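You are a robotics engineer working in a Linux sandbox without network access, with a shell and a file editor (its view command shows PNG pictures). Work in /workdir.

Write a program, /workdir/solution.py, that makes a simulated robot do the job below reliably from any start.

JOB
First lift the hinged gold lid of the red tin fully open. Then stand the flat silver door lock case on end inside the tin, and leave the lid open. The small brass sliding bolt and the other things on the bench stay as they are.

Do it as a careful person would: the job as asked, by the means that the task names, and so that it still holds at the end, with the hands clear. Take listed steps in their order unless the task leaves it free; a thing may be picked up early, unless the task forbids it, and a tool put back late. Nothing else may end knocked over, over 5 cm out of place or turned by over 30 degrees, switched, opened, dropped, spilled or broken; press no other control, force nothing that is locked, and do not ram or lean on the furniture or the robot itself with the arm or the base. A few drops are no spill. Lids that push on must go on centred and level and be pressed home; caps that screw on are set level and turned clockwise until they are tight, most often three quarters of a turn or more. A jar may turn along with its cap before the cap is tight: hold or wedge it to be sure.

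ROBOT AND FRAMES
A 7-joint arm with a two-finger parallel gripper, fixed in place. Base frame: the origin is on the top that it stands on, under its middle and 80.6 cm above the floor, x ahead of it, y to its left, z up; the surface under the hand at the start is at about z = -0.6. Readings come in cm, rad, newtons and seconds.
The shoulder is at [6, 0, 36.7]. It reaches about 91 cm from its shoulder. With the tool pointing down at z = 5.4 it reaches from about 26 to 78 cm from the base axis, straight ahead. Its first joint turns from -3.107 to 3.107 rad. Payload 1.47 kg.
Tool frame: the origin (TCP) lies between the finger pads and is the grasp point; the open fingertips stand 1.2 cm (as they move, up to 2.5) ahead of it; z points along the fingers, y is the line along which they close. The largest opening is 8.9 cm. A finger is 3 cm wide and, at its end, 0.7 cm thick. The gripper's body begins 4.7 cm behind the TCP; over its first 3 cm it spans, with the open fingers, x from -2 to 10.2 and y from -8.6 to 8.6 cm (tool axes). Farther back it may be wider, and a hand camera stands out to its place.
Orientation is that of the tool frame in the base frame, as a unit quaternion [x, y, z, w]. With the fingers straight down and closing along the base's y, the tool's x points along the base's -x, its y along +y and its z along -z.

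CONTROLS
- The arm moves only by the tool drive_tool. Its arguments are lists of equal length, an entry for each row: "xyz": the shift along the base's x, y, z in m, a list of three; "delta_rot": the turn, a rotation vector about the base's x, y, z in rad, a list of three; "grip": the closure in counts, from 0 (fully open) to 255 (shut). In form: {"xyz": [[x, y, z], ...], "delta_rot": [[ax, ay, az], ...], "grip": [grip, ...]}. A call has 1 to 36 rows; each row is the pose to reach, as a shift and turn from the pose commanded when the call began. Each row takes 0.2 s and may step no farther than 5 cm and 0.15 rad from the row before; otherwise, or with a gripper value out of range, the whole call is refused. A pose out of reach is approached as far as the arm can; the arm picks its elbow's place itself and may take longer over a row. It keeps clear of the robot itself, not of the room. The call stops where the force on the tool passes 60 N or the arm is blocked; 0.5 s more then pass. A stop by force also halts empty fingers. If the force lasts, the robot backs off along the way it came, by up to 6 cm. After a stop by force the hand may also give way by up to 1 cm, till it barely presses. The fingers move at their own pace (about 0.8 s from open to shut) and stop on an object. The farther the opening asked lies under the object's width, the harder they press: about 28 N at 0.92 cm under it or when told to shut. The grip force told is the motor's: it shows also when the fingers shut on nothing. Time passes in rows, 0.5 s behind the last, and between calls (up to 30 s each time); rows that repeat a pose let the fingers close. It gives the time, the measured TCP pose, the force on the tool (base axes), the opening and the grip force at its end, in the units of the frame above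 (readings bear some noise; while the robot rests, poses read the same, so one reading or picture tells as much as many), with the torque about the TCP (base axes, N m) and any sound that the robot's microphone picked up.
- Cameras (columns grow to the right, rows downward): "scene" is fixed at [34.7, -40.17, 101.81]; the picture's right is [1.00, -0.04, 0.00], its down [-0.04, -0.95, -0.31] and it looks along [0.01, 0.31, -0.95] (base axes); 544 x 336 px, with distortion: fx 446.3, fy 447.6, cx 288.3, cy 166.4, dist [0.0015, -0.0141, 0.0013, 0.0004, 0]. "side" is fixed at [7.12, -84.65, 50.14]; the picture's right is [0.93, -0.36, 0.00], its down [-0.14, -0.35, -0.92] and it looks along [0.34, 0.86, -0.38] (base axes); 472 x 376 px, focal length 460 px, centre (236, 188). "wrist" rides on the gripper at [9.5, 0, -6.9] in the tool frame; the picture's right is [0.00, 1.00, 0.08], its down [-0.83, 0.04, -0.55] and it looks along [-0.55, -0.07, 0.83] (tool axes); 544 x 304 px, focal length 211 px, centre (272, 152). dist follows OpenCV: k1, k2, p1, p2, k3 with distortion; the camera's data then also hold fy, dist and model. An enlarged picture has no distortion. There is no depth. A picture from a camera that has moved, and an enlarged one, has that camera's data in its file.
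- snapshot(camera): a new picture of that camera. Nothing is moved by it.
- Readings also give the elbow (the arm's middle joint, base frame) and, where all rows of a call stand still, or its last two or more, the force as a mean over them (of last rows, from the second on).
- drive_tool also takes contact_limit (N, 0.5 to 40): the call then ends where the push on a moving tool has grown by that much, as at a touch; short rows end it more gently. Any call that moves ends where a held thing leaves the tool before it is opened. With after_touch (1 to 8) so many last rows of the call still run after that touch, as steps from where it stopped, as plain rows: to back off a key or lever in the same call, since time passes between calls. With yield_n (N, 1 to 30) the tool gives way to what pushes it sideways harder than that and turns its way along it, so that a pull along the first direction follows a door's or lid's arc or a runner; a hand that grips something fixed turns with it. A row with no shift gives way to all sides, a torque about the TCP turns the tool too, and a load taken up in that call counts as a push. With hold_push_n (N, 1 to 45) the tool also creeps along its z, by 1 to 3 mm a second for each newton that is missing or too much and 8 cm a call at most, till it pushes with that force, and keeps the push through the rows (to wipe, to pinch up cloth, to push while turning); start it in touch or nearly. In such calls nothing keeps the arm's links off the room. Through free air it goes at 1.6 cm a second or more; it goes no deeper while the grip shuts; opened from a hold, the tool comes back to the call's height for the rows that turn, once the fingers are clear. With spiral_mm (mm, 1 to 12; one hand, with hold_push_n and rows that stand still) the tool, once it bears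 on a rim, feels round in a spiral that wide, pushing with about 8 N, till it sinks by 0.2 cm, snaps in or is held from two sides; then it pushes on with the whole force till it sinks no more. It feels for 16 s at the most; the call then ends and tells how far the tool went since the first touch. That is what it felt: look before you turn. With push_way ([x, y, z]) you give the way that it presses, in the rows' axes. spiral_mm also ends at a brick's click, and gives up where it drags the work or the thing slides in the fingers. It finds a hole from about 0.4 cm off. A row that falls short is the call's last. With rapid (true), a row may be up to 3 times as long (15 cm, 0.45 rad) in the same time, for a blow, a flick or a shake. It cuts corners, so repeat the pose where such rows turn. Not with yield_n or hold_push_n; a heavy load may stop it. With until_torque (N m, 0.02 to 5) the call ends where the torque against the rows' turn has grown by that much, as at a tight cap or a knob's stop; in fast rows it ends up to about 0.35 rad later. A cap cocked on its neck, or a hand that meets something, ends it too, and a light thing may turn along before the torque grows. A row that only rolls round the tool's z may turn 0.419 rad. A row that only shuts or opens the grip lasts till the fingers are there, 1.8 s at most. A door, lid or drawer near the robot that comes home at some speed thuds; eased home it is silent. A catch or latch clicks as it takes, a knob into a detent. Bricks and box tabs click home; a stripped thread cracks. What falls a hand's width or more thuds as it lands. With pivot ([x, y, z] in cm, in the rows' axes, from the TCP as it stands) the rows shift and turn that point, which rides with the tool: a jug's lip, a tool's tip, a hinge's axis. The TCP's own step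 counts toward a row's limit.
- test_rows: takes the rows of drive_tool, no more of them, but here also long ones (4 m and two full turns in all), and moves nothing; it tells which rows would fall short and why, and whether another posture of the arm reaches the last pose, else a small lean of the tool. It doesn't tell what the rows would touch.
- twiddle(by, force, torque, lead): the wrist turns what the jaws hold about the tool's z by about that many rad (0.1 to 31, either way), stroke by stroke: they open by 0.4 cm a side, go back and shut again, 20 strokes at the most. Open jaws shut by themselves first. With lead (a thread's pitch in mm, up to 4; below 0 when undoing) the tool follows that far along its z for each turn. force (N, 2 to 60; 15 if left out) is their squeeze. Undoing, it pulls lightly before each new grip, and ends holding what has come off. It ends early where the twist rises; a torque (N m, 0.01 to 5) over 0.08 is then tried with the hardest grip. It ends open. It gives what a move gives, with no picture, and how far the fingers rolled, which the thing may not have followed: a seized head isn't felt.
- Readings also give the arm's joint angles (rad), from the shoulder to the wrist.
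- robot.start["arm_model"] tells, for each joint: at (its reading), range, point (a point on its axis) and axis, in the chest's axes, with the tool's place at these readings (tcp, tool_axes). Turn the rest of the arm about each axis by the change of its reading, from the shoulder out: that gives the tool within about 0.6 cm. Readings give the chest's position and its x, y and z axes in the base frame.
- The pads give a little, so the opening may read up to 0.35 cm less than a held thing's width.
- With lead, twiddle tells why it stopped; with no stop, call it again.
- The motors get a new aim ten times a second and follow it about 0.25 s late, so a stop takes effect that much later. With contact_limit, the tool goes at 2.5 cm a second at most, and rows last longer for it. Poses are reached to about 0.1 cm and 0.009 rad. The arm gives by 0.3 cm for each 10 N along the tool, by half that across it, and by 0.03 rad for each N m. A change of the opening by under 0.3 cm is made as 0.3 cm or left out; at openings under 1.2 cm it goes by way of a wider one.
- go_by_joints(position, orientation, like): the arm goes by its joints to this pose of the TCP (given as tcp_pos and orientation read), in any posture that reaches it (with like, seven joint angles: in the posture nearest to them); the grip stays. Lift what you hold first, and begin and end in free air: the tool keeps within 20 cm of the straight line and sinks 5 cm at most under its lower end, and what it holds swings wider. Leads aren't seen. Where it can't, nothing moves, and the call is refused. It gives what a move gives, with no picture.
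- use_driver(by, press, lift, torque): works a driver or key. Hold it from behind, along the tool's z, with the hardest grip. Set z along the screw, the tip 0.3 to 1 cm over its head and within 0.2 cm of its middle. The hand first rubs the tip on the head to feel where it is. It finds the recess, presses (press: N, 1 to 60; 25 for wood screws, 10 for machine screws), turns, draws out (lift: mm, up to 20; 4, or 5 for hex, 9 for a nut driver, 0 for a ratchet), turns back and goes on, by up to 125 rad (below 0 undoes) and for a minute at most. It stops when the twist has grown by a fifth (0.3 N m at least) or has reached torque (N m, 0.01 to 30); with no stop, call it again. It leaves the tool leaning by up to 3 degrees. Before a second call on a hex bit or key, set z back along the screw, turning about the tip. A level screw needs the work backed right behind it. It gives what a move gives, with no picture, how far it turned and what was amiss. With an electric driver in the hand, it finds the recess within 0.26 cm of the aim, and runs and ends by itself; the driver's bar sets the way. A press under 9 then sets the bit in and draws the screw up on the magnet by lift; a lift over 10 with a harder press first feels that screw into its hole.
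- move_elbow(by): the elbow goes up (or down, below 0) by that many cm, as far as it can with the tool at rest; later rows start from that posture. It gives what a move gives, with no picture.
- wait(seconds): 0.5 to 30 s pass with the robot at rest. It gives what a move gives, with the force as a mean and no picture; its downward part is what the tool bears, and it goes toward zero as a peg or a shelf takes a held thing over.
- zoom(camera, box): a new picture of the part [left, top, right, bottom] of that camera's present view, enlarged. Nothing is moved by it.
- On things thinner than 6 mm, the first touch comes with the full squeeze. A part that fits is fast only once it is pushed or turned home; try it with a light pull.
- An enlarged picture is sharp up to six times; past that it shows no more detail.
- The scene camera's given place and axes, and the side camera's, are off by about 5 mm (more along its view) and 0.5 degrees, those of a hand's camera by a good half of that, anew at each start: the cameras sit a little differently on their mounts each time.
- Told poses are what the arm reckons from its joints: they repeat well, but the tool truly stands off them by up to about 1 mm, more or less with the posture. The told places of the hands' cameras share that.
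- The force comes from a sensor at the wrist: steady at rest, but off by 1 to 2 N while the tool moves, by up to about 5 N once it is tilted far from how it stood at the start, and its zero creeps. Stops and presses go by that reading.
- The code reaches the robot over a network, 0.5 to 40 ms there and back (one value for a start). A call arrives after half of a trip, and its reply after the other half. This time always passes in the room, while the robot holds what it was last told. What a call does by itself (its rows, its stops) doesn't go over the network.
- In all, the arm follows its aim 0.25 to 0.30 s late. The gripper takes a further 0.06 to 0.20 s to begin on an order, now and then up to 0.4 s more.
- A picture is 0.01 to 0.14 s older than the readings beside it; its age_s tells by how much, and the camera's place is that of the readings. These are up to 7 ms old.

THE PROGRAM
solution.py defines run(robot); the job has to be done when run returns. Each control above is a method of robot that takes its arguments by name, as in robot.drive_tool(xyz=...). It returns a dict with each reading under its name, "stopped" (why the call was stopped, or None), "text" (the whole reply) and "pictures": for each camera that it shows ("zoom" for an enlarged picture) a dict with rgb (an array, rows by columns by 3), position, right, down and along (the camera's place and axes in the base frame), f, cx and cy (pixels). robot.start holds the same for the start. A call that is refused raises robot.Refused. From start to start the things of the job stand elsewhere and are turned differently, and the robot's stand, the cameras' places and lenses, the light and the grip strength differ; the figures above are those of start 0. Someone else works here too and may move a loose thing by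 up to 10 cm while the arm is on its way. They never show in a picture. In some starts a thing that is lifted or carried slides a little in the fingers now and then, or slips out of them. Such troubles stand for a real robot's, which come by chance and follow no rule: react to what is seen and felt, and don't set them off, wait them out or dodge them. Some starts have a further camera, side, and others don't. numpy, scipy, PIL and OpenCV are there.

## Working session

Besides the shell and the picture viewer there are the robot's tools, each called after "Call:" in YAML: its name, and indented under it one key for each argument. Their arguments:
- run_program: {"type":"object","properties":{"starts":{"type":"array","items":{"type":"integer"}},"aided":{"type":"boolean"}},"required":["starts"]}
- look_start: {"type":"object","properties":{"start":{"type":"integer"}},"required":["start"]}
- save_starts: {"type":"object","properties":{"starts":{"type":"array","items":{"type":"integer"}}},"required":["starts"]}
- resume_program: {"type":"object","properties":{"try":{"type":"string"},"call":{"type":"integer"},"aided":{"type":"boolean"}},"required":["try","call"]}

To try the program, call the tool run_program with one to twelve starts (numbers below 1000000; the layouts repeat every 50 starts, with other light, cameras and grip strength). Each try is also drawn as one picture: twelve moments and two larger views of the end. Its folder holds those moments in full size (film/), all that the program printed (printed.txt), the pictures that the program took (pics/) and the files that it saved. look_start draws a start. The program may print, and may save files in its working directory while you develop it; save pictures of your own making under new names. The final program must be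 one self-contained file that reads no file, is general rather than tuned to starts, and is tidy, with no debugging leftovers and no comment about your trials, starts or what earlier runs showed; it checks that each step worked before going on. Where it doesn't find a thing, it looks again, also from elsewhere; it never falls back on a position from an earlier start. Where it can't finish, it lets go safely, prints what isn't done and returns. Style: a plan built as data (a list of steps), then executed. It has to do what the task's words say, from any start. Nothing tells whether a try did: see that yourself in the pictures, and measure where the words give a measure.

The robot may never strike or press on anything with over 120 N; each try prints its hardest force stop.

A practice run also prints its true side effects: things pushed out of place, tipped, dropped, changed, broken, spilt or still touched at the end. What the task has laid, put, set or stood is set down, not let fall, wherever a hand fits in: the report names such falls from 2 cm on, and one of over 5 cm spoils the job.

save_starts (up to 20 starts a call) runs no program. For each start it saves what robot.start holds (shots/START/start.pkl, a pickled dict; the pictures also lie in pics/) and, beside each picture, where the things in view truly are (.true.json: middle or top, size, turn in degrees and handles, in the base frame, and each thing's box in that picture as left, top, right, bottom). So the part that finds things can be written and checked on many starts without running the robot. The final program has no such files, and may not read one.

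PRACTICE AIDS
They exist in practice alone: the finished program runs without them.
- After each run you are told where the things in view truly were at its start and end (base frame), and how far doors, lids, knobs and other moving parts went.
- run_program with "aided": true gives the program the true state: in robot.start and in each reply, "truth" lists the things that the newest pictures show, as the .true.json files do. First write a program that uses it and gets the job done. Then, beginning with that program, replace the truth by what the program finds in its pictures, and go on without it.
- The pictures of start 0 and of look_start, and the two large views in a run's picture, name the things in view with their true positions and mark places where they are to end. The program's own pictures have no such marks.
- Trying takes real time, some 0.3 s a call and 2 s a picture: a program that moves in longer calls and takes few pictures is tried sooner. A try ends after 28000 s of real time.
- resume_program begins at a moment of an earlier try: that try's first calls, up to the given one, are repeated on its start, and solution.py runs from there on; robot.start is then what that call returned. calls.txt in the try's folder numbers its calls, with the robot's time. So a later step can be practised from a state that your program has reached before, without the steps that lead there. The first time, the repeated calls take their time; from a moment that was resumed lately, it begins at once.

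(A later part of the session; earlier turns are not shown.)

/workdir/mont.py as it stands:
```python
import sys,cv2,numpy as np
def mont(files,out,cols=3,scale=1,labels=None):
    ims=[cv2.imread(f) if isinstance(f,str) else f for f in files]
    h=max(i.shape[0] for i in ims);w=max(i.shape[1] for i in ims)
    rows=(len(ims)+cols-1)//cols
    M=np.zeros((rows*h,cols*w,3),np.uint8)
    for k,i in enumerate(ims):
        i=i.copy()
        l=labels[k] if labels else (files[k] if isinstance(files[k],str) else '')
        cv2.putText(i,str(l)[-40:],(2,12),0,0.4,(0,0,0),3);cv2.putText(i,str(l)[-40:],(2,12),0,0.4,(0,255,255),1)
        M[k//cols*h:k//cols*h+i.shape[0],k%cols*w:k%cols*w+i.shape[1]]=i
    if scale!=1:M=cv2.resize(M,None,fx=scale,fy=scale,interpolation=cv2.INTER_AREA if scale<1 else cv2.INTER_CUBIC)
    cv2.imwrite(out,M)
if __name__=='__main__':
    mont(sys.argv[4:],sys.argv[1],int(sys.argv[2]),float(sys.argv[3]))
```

View /tmp/a.png

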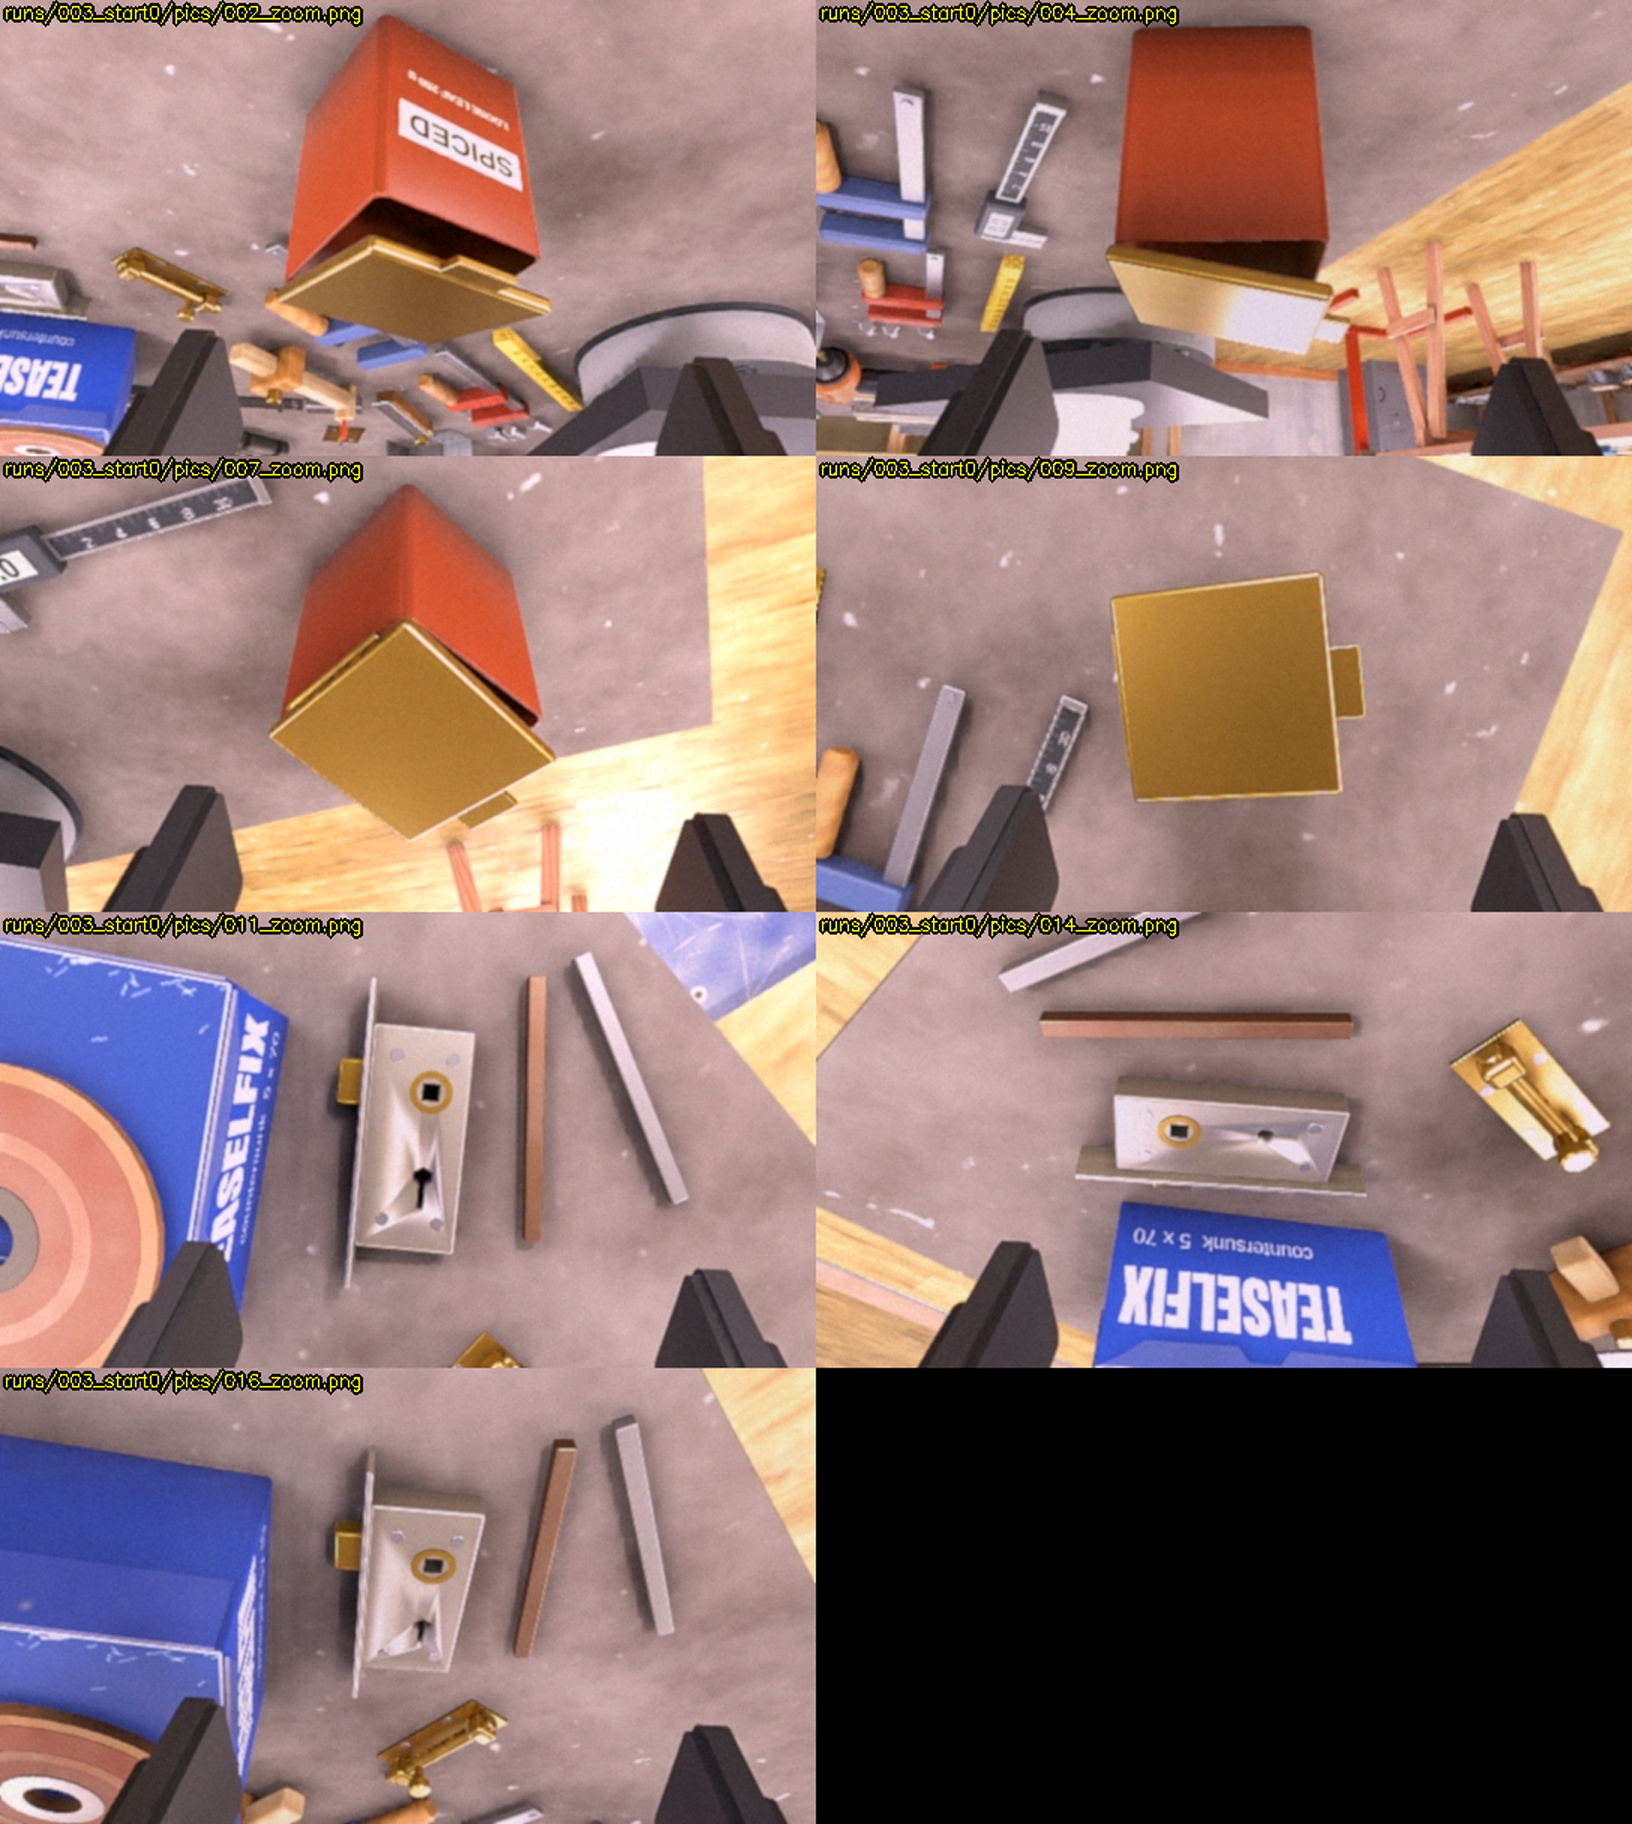

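View /workdir/runs/003_start0/film.png

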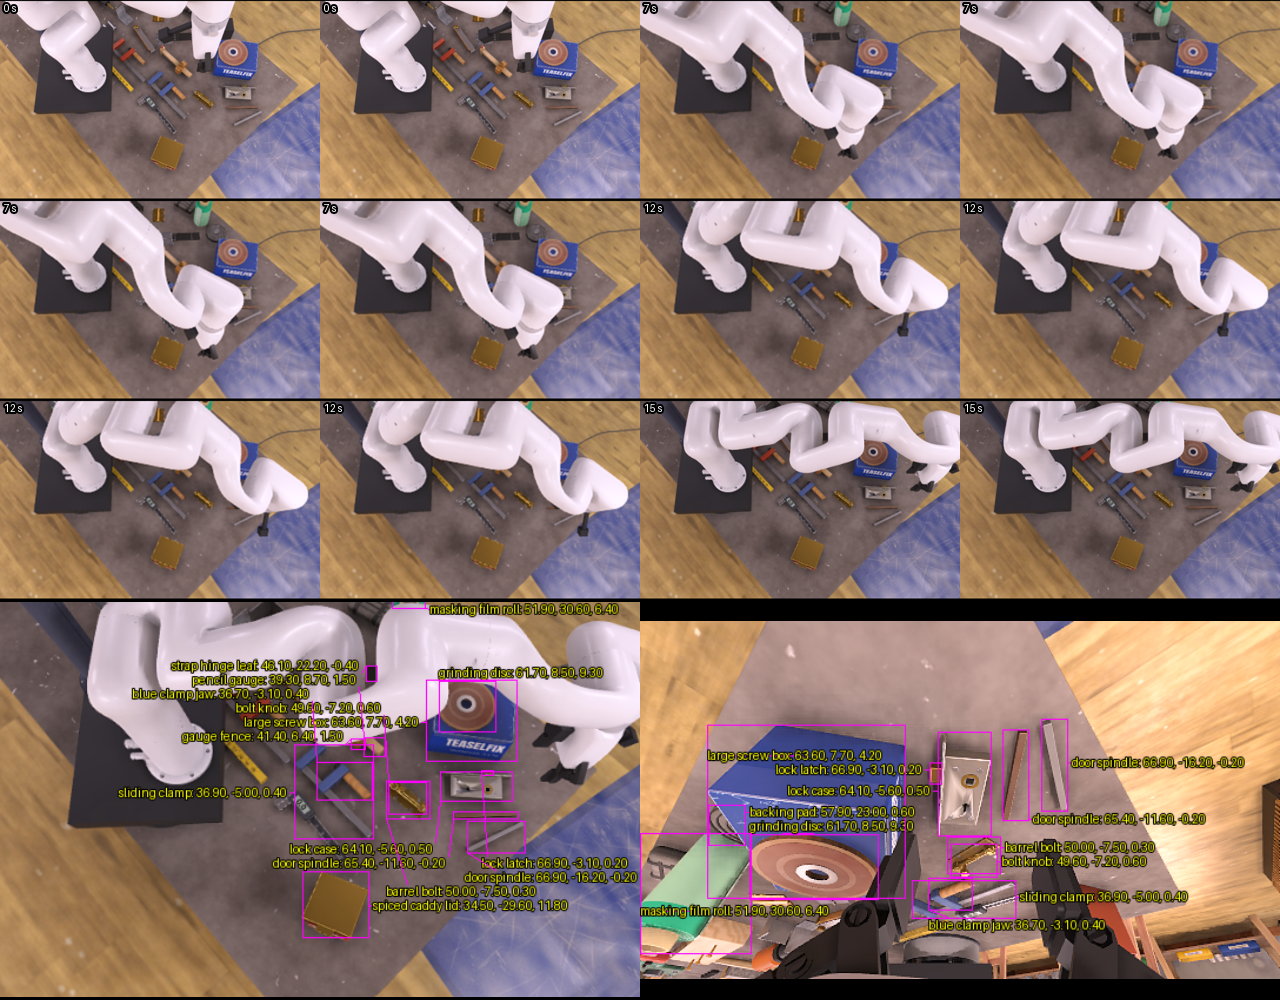

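```bash
cd /workdir; cat > util.py <<'E'
import numpy as np,json,cv2,glob,pickle
from scipy.spatial.transform import Rotation as Rot
np.set_printoptions(precision=2,suppress=True,linewidth=200)
def load(f):
    c=json.load(open(f.replace('.png','.json')))
    for k in('position','right','down','along'):c[k]=np.array(c[k],float)
    c['rgb']=cv2.imread(f)[:,:,::-1].copy();return c
def proj(c,P):
    d=np.asarray(P,float)-c['position'];z=d@c['along'];x=d@c['right']/z;y=d@c['down']/z
    if 'dist' in c:
        k1,k2,p1,p2,k3=c['dist'];r=x*x+y*y;g=1+r*(k1+r*(k2+r*k3))
        x,y=x*g+2*p1*x*y+p2*(r+2*x*x),y*g+p1*(r+2*y*y)+2*p2*x*y
    return np.stack([c['cx']+c['f']*x,c['cy']+c.get('fy',c['f'])*y],-1)
def rect(c,o,ex,ey,hw,hh,s=40,grid=True):
    u,v=np.meshgrid(np.arange(-hw*s,hw*s)/s,np.arange(hh*s,-hh*s,-1)/s)
    q=(proj(c,np.array(o)+u[...,None]*ex+v[...,None]*ey)-0.5).astype(np.float32)
    im=cv2.remap(c['rgb'],q[...,0],q[...,1],cv2.INTER_CUBIC)[:,:,::-1].copy()
    if grid:
        im[::s,::4]=(0,255,0);im[::4,::s]=(0,255,0);im[hh*s]=(0,0,255);im[:,hw*s]=(0,0,255)
    return im
E
cat > /tmp/m.py <<'E'
import sys;sys.path.insert(0,'/workdir')
from util import *;from mont import mont
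d='runs/003_start0/pics/'
a=np.radians(-6);ex=np.array([np.cos(a),np.sin(a),0]);ey=np.array([-np.sin(a),np.cos(a),0]);ez=np.array([0,0,1.])
i1=rect(load(d+'011_zoom.png'),[64.1,-5.6,0.9],ex,ey,9,7)
i2=rect(load(d+'014_zoom.png'),[64.1,-5.6,-0.6]-2.5*ey,ex,ez,9,7)
a=np.radians(-114.3);ex=np.array([np.cos(a),np.sin(a),0]);ey=np.array([-np.sin(a),np.cos(a),0]);t=np.radians(11.7)
u=ex*np.cos(t)+ez*np.sin(t);n=np.cross(u,ey)
i3=rect(load(d+'009_zoom.png'),[36.3,-25.5,10.6]+n*.4+u*5,u,ey,9,7)
i4=rect(load(d+'004_zoom.png'),[36.3,-25.5,10.6]+ey*4.5+u*5,u,n,9,7)
mont([i1,i2,i3,i4],'/tmp/a.png',2)
E
python3 /tmp/m.py
cat > base.py <<'E'
import numpy as np, pickle
from scipy.spatial.transform import Rotation as Rot
np.set_printoptions(precision=2,suppress=True,linewidth=200)
UP=np.array([0,0,1.])
def unit(v): return np.asarray(v,float)/np.linalg.norm(v)
def frame(z,y):
    z=unit(z);y=unit(y-z*(y@z));return Rot.from_matrix(np.array([np.cross(y,z),y,z]).T)
class Arm:
    def __init__(s,robot):
        s.r=robot;s.g=0;s.th={};s.note(robot.start)
    def note(s,r):
        for t in r.get('truth',[]) or []: s.th[t['name']]=t
        if 'tcp_pos' in r:
            s.last=r;s.p=np.array(r['tcp_pos']);s.R=Rot.from_quat(r['orientation'])
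        return r
    def jump(s,p,R,**k): return s.note(s.r.go_by_joints(position=[float(x) for x in p],orientation=R.as_quat().tolist(),**k))
    def move(s,poses,step=3.,turn=.12,grip=None,hold=0,**k):
        if grip is not None:s.g=grip
        rows=[];p0,R0=s.p,s.R
        for p,R in poses:
            w=(R*R0.inv()).as_rotvec();n=max(1,int(np.ceil(max(np.linalg.norm(p-p0)/step,np.linalg.norm(w)/turn))))
            rows+=[(p0+(p-p0)*i/n,Rot.from_rotvec(w*i/n)*R0) for i in range(1,n+1)];p0,R0=p,R
        rows+=rows[-1:]*hold
        for i in range(0,len(rows),36):
            c=rows[i:i+36]
            r=s.note(s.r.drive_tool(xyz=[((p-s.p)/100).tolist() for p,R in c],delta_rot=[(R*s.R.inv()).as_rotvec().tolist() for p,R in c],grip=[int(s.g)]*len(c),**k))
            if r['stopped']: print('STOP',r['stopped']);break
        return r
    def say(s,l=''):
        r=s.last;print(l,r['t'],r['tcp_pos'],r['contact_force'],r['ft_torque'],r['finger_gap'],r['gripper_force'],{k:v for k,v in r.items() if k not in ('stopped','text','t','tcp_pos','orientation','contact_force','ft_torque','finger_gap','gripper_force','joint angles','elbow','chest position','chest axes','truth','pictures',"joints allow a turn about the tool's z of")})
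    def zoom(s,cam,P,rad):
        c=s.r.start['pictures'][cam];d=np.asarray(P)-c['position'];z=d@c['along'];u=c['cx']+c['f']*(d@c['right'])/z;v=c['cy']+c['f']*(d@c['down'])/z;h=c['f']*rad/z
        H,W=c['rgb'].shape[:2]
        try: return s.note(s.r.zoom(camera=cam,box=[int(max(0,u-h)),int(max(0,v-h)),int(min(W,u+h)),int(min(H,v+h))]))
        except s.r.Refused as e: print(e)
E
cp base.py solution.py; cat >> solution.py <<'E'
def run(robot):
    A=Arm(robot);T=A.th['spiced caddy lid'];ax=unit(T['axis']);piv=np.array(T['pivot']);fr=np.cross(UP,ax)
    c=robot.start['pictures']['side'];P=np.array(c['position'])+50*np.array(c['along']);
    R=frame(c['down'],np.array(c['right']))
    A.jump(P,R)
    for g in (0,100,255):
        A.move([(P,R)],grip=g,hold=5);A.say();print(A.last['orientation']);A.zoom('side',P-R.apply([0,0,6]),11)
    R=frame(c['down'],np.array(c['along']));A.jump(P,R);A.say();print(A.last['orientation']);A.zoom('side',P-R.apply([0,0,12]),18)
    L=np.linalg.norm(T['handles'][0]-piv)+0.3;print(L,fr)
    def pose(a,w,off=0):
        a=np.radians(a);w=np.radians(w)
        z=-UP*np.cos(w)-fr*np.sin(w);n=UP*np.sin(w)-fr*np.cos(w)
        R=frame(z,np.cross(z,n));e=piv+L*(fr*np.cos(a)+UP*np.sin(a))
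        return e-n*(1.5+off)-z*(2.45-0.8),R
    a0=T['now']
    p,R=pose(a0,45,1);A.jump(p+fr*3+UP*6,R);A.move([(p+fr*2,R),(p,R)],hold=3);A.say()
    for a in np.arange(a0,112,8):
        A.move([pose(a,45-min(a,90)*.5)],step=.5,hold=4);A.say(round(a))
        if int((a-a0)/8+.5)%3==0:
            A.zoom('side',piv,14);print(A.th['spiced caddy lid'],A.th.get('spiced tea caddy'))
    for a in (115,120,125,130):
        A.move([pose(a,0)],step=.3,hold=4);A.say(round(a))
    A.zoom('side',piv,14);print(A.th['spiced caddy lid'],A.th.get('spiced tea caddy'))
    A.move([pose(95,0)],step=.3,hold=4);A.say();A.move([(A.p+UP*8,A.R)])
    A.zoom('side',piv,14)
E
```

```text
(no output)
```

View /tmp/a.png

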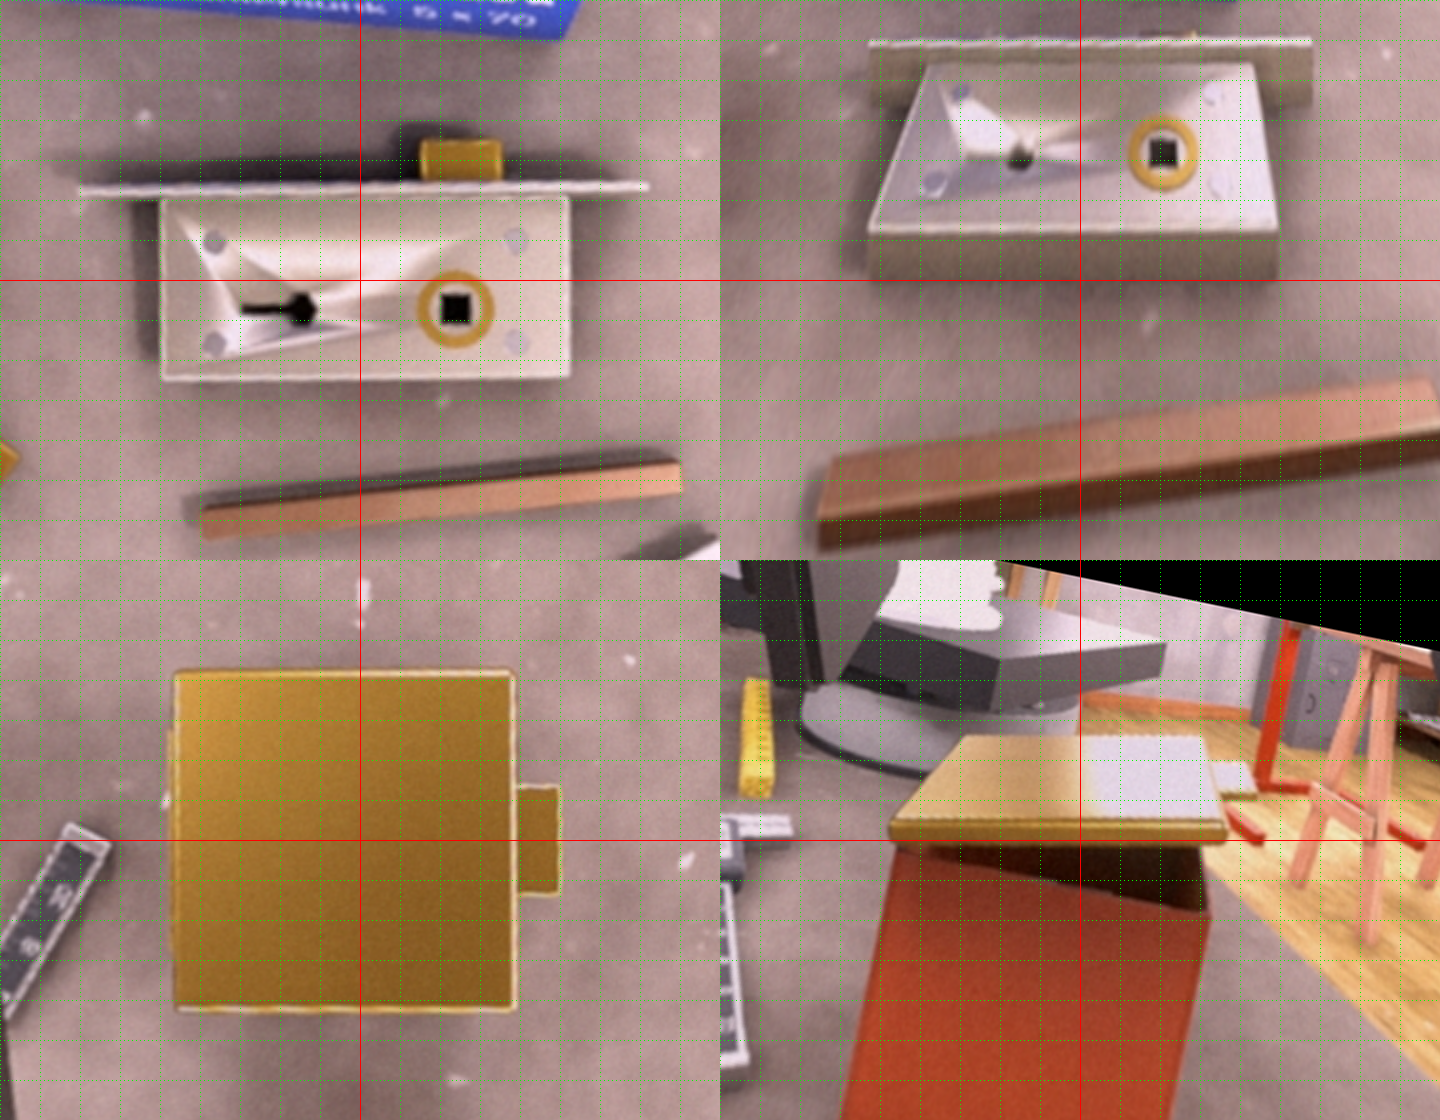

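Call:
run_program:
  starts: [0]
  aided: true

```text
start 0: the program ran to its end; ended at 67 s after 37 calls; force stops 0; side effects: none; picture: runs/004_start0/film.png
truly, at the start (base frame, cm): spiced caddy lid middle [34.5, -29.6, 11.8], turned to 11.7 degrees (shut 0.0, open 105.0); lock case middle [64.1, -5.6, 0.5], turned -6.0 degrees; grinding disc middle [61.7, 8.5, 9.3], turned 11.0 degrees; bolt knob middle [49.6, -7.2, 0.6], slid to -0.0 (shut 0.0, open 2.9); barrel bolt middle [50.0, -7.5, 0.3], turned -43.0 degrees; blue clamp jaw middle [36.7, -3.1, 0.4], slid to -3.45 (shut -3.4, open 10.8); gauge fence middle [41.4, 6.4, 1.5], slid to 0.0 (shut 0.0, open 8.2); sliding clamp middle [36.9, -5.0, 0.4], turned -49.0 degrees; pencil gauge middle [39.3, 8.7, 1.5], turned -48.0 degrees; digital caliper middle [30.4, -13.8, -0.1], turned -54.0 degrees; spiced tea caddy middle [34.4, -29.6, 4.9], turned -24.0 degrees; caliper jaw middle [27.8, -8.1, 0.1], slid to -0.0 (shut 0.0, open 11.0); large screw box middle [63.6, 7.7, 4.2], turned -11.0 degrees
truly, at the end (base frame, cm): spiced caddy lid middle [35.0, -28.4, 12.7], turned to 23.4 degrees (shut 0.0, open 105.0); lock case middle [64.1, -5.6, 0.5], turned -6.0 degrees; spiced tea caddy middle [34.8, -28.8, 4.9], turned -24.0 degrees; digital caliper middle [30.4, -13.8, -0.1], turned -54.0 degrees; caliper jaw middle [27.8, -8.1, 0.1], slid to -0.0 (shut 0.0, open 11.0); blue clamp jaw middle [36.7, -3.1, 0.4], slid to -3.45 (shut -3.4, open 10.8); bolt knob middle [49.6, -7.2, 0.6], slid to -0.0 (shut 0.0, open 2.9); barrel bolt middle [50.0, -7.5, 0.3], turned -43.0 degrees; sliding clamp middle [36.9, -5.0, 0.4], turned -49.0 degrees; gauge fence middle [41.4, 6.4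, 1.5], slid to 0.0 (shut 0.0, open 8.2); door spindle middle [66.9, -16.2, -0.2], turned 23.0 degrees; door spindle middle [65.4, -11.6, -0.2], turned 0.0 degrees
truly, parts that move: spiced caddy lid turns from 0 (shut) to 105 (open) degrees: 11.7 at the start, 11.7 to 23.4 on the way, 23.4 at the end; bolt knob slides from 0 (shut) to 29 (open) mm: -0 at the start, -0 to -0 on the way, -0 at the end; blue clamp jaw slides from -34 (shut) to 108 (open) mm: -34.5 at the start, -34.5 to -34.5 on the way, -34.5 at the end; gauge fence slides from 0 (shut) to 82 (open) mm: 0 at the start, 0 to 0 on the way, 0 at the end; caliper jaw slides from 0 (shut) to 110 (open) mm: -0 at the start, -0 to -0 on the way, -0 at the end; lock latch slides from 0 (shut) to 11 (open) mm: -0 at the start, -0 to -0 on the way, -0 at the end; top leg of the rule turns from 0 (shut) to 180 (open) degrees: 0 at the start, 0 to 0 on the way, 0 at the end
6, -24.7, 10.6], 'now': 23.4, 'shut_open': [0.0, 105.0]} {'name': 'spiced tea caddy', 'centre': [34.8, -28.8, 4.9], 'size': [8.6, 8.6, 11.0], 'yaw': -24.0, 'tilt': 0, 'foot_top_z': [-0.6, 10.4]}
68 41.2 [34.04, -30.61, 21.16] [-0.2, -0.1, -0.1] [0.02, -0.04, 0.0] 0.0 22.8 {'mean force': [-0.21, -0.06, -0.15]}
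76 43.4 [34.6, -29.25, 21.81] [-0.4, 0.0, -0.1] [-0.01, -0.07, -0.01] 0.0 22.5 {'mean force': [-0.29, 0.0, 0.11]}
84 45.3 [35.14, -27.94, 22.16] [-0.4, 0.3, 0.0] [-0.05, -0.07, 0.0] 0.0 22.8 {'mean force': [-0.36, 0.33, 0.03]}
{'name': 'spiced caddy lid', 'centre': [35.0, -28.4, 12.7], 'handles': [[33.1, -32.7, 14.7]], 'moves': 'turns', 'axis': [-0.91, 0.41, 0.0], 'pivot': [36.6, -24.7, 10.6], 'now': 23.4, 'shut_open': [0.0, 105.0]} {'name': 'spiced tea caddy', 'centre': [34.8, -28.8, 4.9], 'size': [8.6, 8.6, 11.0], 'yaw': -24.0, 'tilt': 0, 'foot_top_z': [-0.6, 10.4]}
92 47.5 [35.83, -26.63, 22.24] [-0.3, 0.2, -0.2] [-0.03, -0.05, 0.0] 0.0 22.9 {'mean force': [-0.14, 0.16, -0.15]}
100 49.5 [36.42, -25.34, 22.09] [-0.2, 0.1, -0.4] [-0.01, -0.03, 0.01] 0.0 22.6 {'mean force': [-0.38, 0.09, -0.16]}
108 51.5 [36.9, -24.07, 21.79] [-0.2, 0.3, 0.1] [-0.04, -0.03, 0.01] 0.0 22.4 {'mean force': [-0.29, 0.32, 0.02]}
{'name': 'spiced caddy lid', 'centre': [35.0, -28.4, 12.7], 'handles': [[33.1, -32.7, 14.7]], 'moves': 'turns', 'axis': [-0.91, 0.41, 0.0], 'pivot': [36.6, -24.7, 10.6], 'now': 23.4, 'shut_open': [0.0, 105.0]} {'name': 'spiced tea caddy', 'centre': [34.8, -28.8, 4.9], 'size': [8.6, 8.6, 11.0], 'yaw': -24.0, 'tilt': 0, 'foot_top_z': [-0.6, 10.4]}
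115 53.9 [37.45, -22.99, 21.33] [-0.2, -0.1, 0.2] [0.01, -0.04, 0.01] 0.0 22.4 {'mean force': [-0.31, -0.05, 0.23]}
120 55.8 [37.68, -22.38, 21.01] [-0.4, 0.1, 0.1] [-0.02, -0.07, 0.01] 0.0 22.6 {'mean force': [-0.46, 0.12, -0.01]}
125 58.0 [38.11, -21.56, 20.39] [-0.4, 0.1, -0.2] [-0.01, -0.07, 0.0] 0.0 22.7 {'mean force': [-0.37, 0.09, -0.08]}
130 60.0 [38.23, -21.02, 19.93] [-0.3, 0.1, 0.0] [-0.02, -0.04, 0.0] 0.0 22.9 {'mean force': [-0.46, 0.0, 0.14]}
{'name': 'spiced caddy lid', 'centre': [35.0, -28.4, 12.7], 'handles': [[33.1, -32.7, 14.7]], 'moves': 'turns', 'axis': [-0.91, 0.41, 0.0], 'pivot': [36.6, -24.7, 10.6], 'now': 23.4, 'shut_open': [0.0, 105.0]} {'name': 'spiced tea caddy', 'centre': [34.8, -28.8, 4.9], 'size': [8.6, 8.6, 11.0], 'yaw': -24.0, 'tilt': 0, 'foot_top_z': [-0.6, 10.4]}
 65.4 [36.12, -26.03, 22.21] [-0.5, 0.1, 0.0] [-0.02, -0.08, 0.0] 0.0 22.4 {'mean force': [-0.41, 0.14, 0.11]}
```

```bash
cd /workdir; cut -c1-330 runs/004_start0/printed.txt | head -22; python3 mont.py /tmp/a.png 4 1 $(ls runs/004_start0/pics/*zoom*.png | head -8)
```

```text
 7.7 [23.98, -41.58, 31.12] [0.0, 0.4, 0.0] [-0.05, -0.01, 0.0] 8.87 0.2 {'mean force': [-0.08, 0.19, 0.04]}
[0.81, 0.554, -0.16, 0.11]
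 9.5 [23.87, -41.56, 31.12] [0.1, 0.1, -0.2] [-0.02, 0.02, 0.0] 5.4 0.1 {'mean force': [0.09, 0.22, -0.1]}
[0.81, 0.554, -0.16, 0.11]
 11.3 [23.87, -41.56, 31.12] [0.3, 0.2, -0.2] [-0.04, 0.04, -0.01] 0.0 23.0 {'mean force': [0.09, 0.23, -0.13]}
[0.81, 0.554, -0.16, 0.11]
 16.6 [23.94, -41.59, 31.06] [-0.2, 0.2, -0.6] [-0.06, -0.02, 0.01] 0.0 22.2 {}
[0.183, 0.964, -0.191, -0.037]
10.019053451854251 [-0.41 -0.91  0.  ]
 23.9 [30.98, -37.09, 11.99] [0.0, 0.2, -0.3] [0.01, -0.02, 0.0] 0.0 22.4 {'mean force': [-0.02, 0.21, -0.15]}
12 25.9 [31.38, -36.45, 12.99] [-0.1, 0.3, -0.3] [-0.01, -0.03, -0.02] 0.0 22.6 {'mean force': [-0.08, 0.33, -0.08]}
{'name': 'spiced caddy lid', 'centre': [34.5, -29.6, 11.8], 'handles': [[32.4, -34.1, 12.9]], 'moves': 'turns', 'axis': [-0.91, 0.41, 0.0], 'pivot': [36.3, -25.5, 10.6], 'now': 11.7, 'shut_open': [0.0, 105.0]} {'name': 'spiced tea caddy', 'centre': [34.4, -29.6, 4.9], 'size': [8.6, 8.6, 11.0], 'yaw': -24.0, 'tilt': 0, 'foot_top_
20 28.1 [31.51, -36.12, 14.47] [-0.4, 0.0, 0.1] [-0.01, -0.05, -0.02] 0.0 22.7 {'mean force': [-0.3, 0.09, -0.04]}
28 30.3 [31.83, -35.52, 15.87] [-0.5, -0.1, -0.1] [0.01, -0.07, -0.03] 0.0 22.6 {'mean force': [-0.39, -0.04, -0.04]}
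36 32.6 [32.1, -34.84, 17.18] [-0.7, -0.1, 0.0] [-0.02, -0.11, -0.04] 0.0 22.3 {'mean force': [-0.34, -0.07, 0.09]}
{'name': 'spiced caddy lid', 'centre': [35.0, -28.4, 12.7], 'handles': [[33.1, -32.7, 14.7]], 'moves': 'turns', 'axis': [-0.91, 0.41, 0.0], 'pivot': [36.6, -24.7, 10.6], 'now': 23.4, 'shut_open': [0.0, 105.0]} {'name': 'spiced tea caddy', 'centre': [34.8, -28.8, 4.9], 'size': [8.6, 8.6, 11.0], 'yaw': -24.0, 'tilt': 0, 'foot_top_
44 34.8 [32.47, -33.91, 18.52] [-0.5, 0.2, -0.1] [-0.03, -0.08, -0.03] 0.0 22.6 {'mean force': [-0.49, 0.24, 0.14]}
52 36.8 [32.94, -33.01, 19.53] [-0.2, 0.1, -0.1] [-0.02, -0.03, 0.0] 0.0 22.0 {'mean force': [-0.05, 0.03, 0.03]}
60 39.0 [33.44, -31.83, 20.41] [-0.4, 0.1, 0.1] [-0.02, -0.06, -0.01] 0.0 22.5 {'mean force': [-0.23, 0.02, -0.1]}
{'name': 'spiced caddy lid', 'centre': [35.0, -28.4, 12.7], 'handles': [[33.1, -32.7, 14.7]], 'moves': 'turns', 'axis': [-0.91, 0.41, 0.0], 'pivot': [36.6, -24.7, 10.6], 'now': 23.4, 'shut_open': [0.0, 105.0]} {'name': 'spiced tea caddy', 'centre': [34.8, -28.8, 4.9], 'size': [8.6, 8.6, 11.0], 'yaw': -24.0, 'tilt': 0, 'foot_top_
68 41.2 [34.04, -30.61, 21.16] [-0.2, -0.1, -0.1] [0.02, -0.04, 0.0] 0.0 22.8 {'mean force': [-0.21, -0.06, -0.15]}
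76 43.4 [34.6, -29.25, 21.81] [-0.4, 0.0, -0.1] [-0.01, -0.07, -0.01] 0.0 22.5 {'mean force': [-0.29, 0.0, 0.11]}
```

View /tmp/a.png

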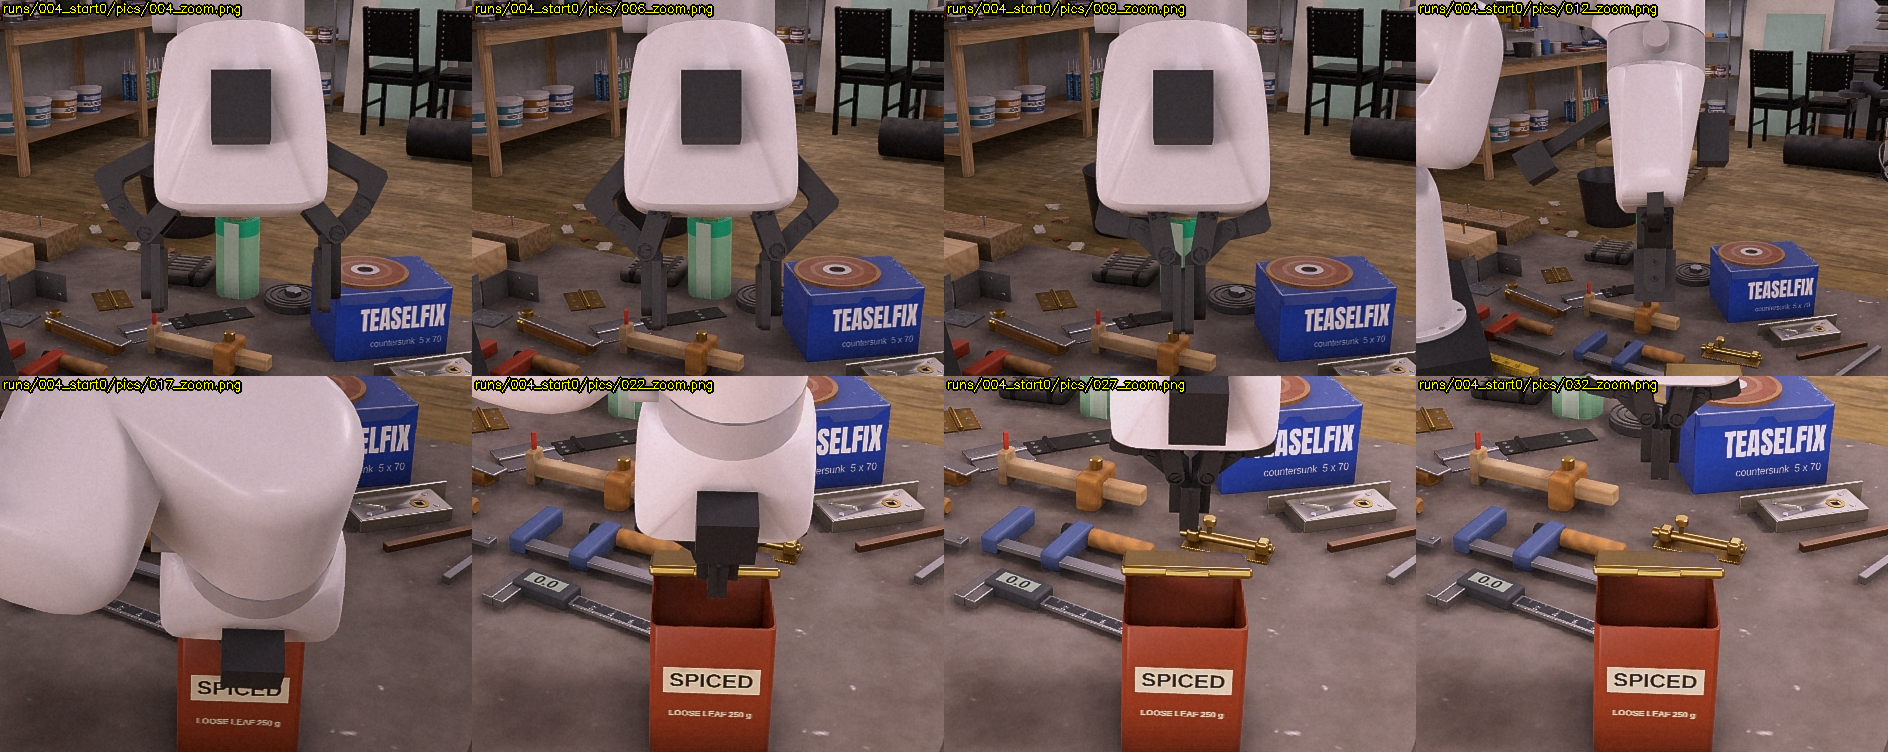

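```bash
cd /workdir; cat > /tmp/m.py <<'E'
import sys;sys.path.insert(0,'/workdir')
from util import *;from mont import mont
d='runs/004_start0/pics/'
R=Rot.from_quat([0.81, 0.554, -0.16, 0.11]).as_matrix();p=np.array([23.87, -41.56, 31.12])
g=lambda i:(255*(i/255.)**.6).astype(np.uint8)
I=[g(rect(load(d+f'{k}_zoom.png'),p-5*R[:,2],R[:,1],-R[:,2],10,9,30)) for k in('004','006','009')]
R=Rot.from_quat([0.183, 0.964, -0.191, -0.037]).as_matrix();p=np.array([23.94, -41.59, 31.06])
I.append(g(rect(load(d+f'012_zoom.png'),p-10*R[:,2],R[:,0],-R[:,2],15,13,20)))
mont(I,'/tmp/a.png',2)
E
python3 /tmp/m.py
cp base.py solution.py; cat >> solution.py <<'E'
def run(robot):
    A=Arm(robot);T=A.th['spiced caddy lid'];ax=unit(T['axis']);piv=np.array(T['pivot']);fr=np.cross(UP,ax)
    L=np.linalg.norm(T['handles'][0]-piv);s=L/10.1
    def rep(l):
        A.zoom('side',piv+fr*3,14);t=A.th['spiced caddy lid'];print(l,t['now'],np.array(t['pivot'])-piv,A.th.get('spiced tea caddy',{}).get('tilt'))
    def W(l): A.note(robot.wait(seconds=3));A.say(l);f=np.array(A.last['mean force']);print('   f',np.array([f@fr,f[2]]))
    def pinch(a,off=0):
        w=np.radians(25-(a-T['now']));a=np.radians(a)
        z=-UP*np.cos(w)-fr*np.sin(w)
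        R=Rot.from_rotvec(ax*(a-np.radians(T['now'])))*frame(-UP*np.cos(.4)-fr*np.sin(.4),-ax)
        e=piv+L*(fr*np.cos(a)+UP*np.sin(a))
        return e-R.apply([-0.7*np.sign(R.apply([1,0,0])@fr),0,1.6+off]),R
    a0=T['now']
    A.jump(*pinch(a0,8));A.move([pinch(a0,3)],grip=120,hold=3);A.move([pinch(a0)],step=1,hold=2);W('free')
    A.move([pinch(a0)],grip=190,hold=3);W('gripped')
    A.move([pinch(a) for a in np.linspace(a0,55,12)],hold=2);W('lifted');A.move([(A.p,A.R)],grip=120,hold=3);A.move([pinch(55,5)]);rep('after pinch')
    def pose(a,w,off=0):
        a=np.radians(a);w=np.radians(w)
        z=-UP*np.cos(w)-fr*np.sin(w);n=UP*np.sin(w)-fr*np.cos(w)
        R=frame(z,-ax);e=piv+(L-.5)*(fr*np.cos(a)+UP*np.sin(a))
        return e-n*(1.5+off)-z*(2.4),R
    p,R=pose(45,40);A.move([(p+fr*4+UP*8,R)],grip=255);A.move([(p+fr*3,R),(p,R)],hold=2);W('free')
    for a in (60,70,80,90,100,105,110,115):
        A.move([pose(a,40)],step=.4,hold=2);W(a);rep(a)
    A.move([pose(90,40)],step=.4,hold=2);W('free');rep('end')
    t=A.th['spiced caddy lid'];p=np.array(t['pivot'])+fr*9.1*s;R=frame(-UP,fr)
    A.move([(p+UP*15+fr*3,A.R)],grip=180);A.jump(p+UP*15,R);A.move([(p,R)],hold=2);W('free');A.move([(p,R)],grip=255,hold=2);A.move([(p+UP,R)],step=.3,hold=2);W('weigh')
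    A.move([(p,R)],step=.3,hold=2);A.move([(p,R)],grip=180,hold=2);W('free');A.move([(p+UP*15,R)])
E
```

```text
(no output)
```

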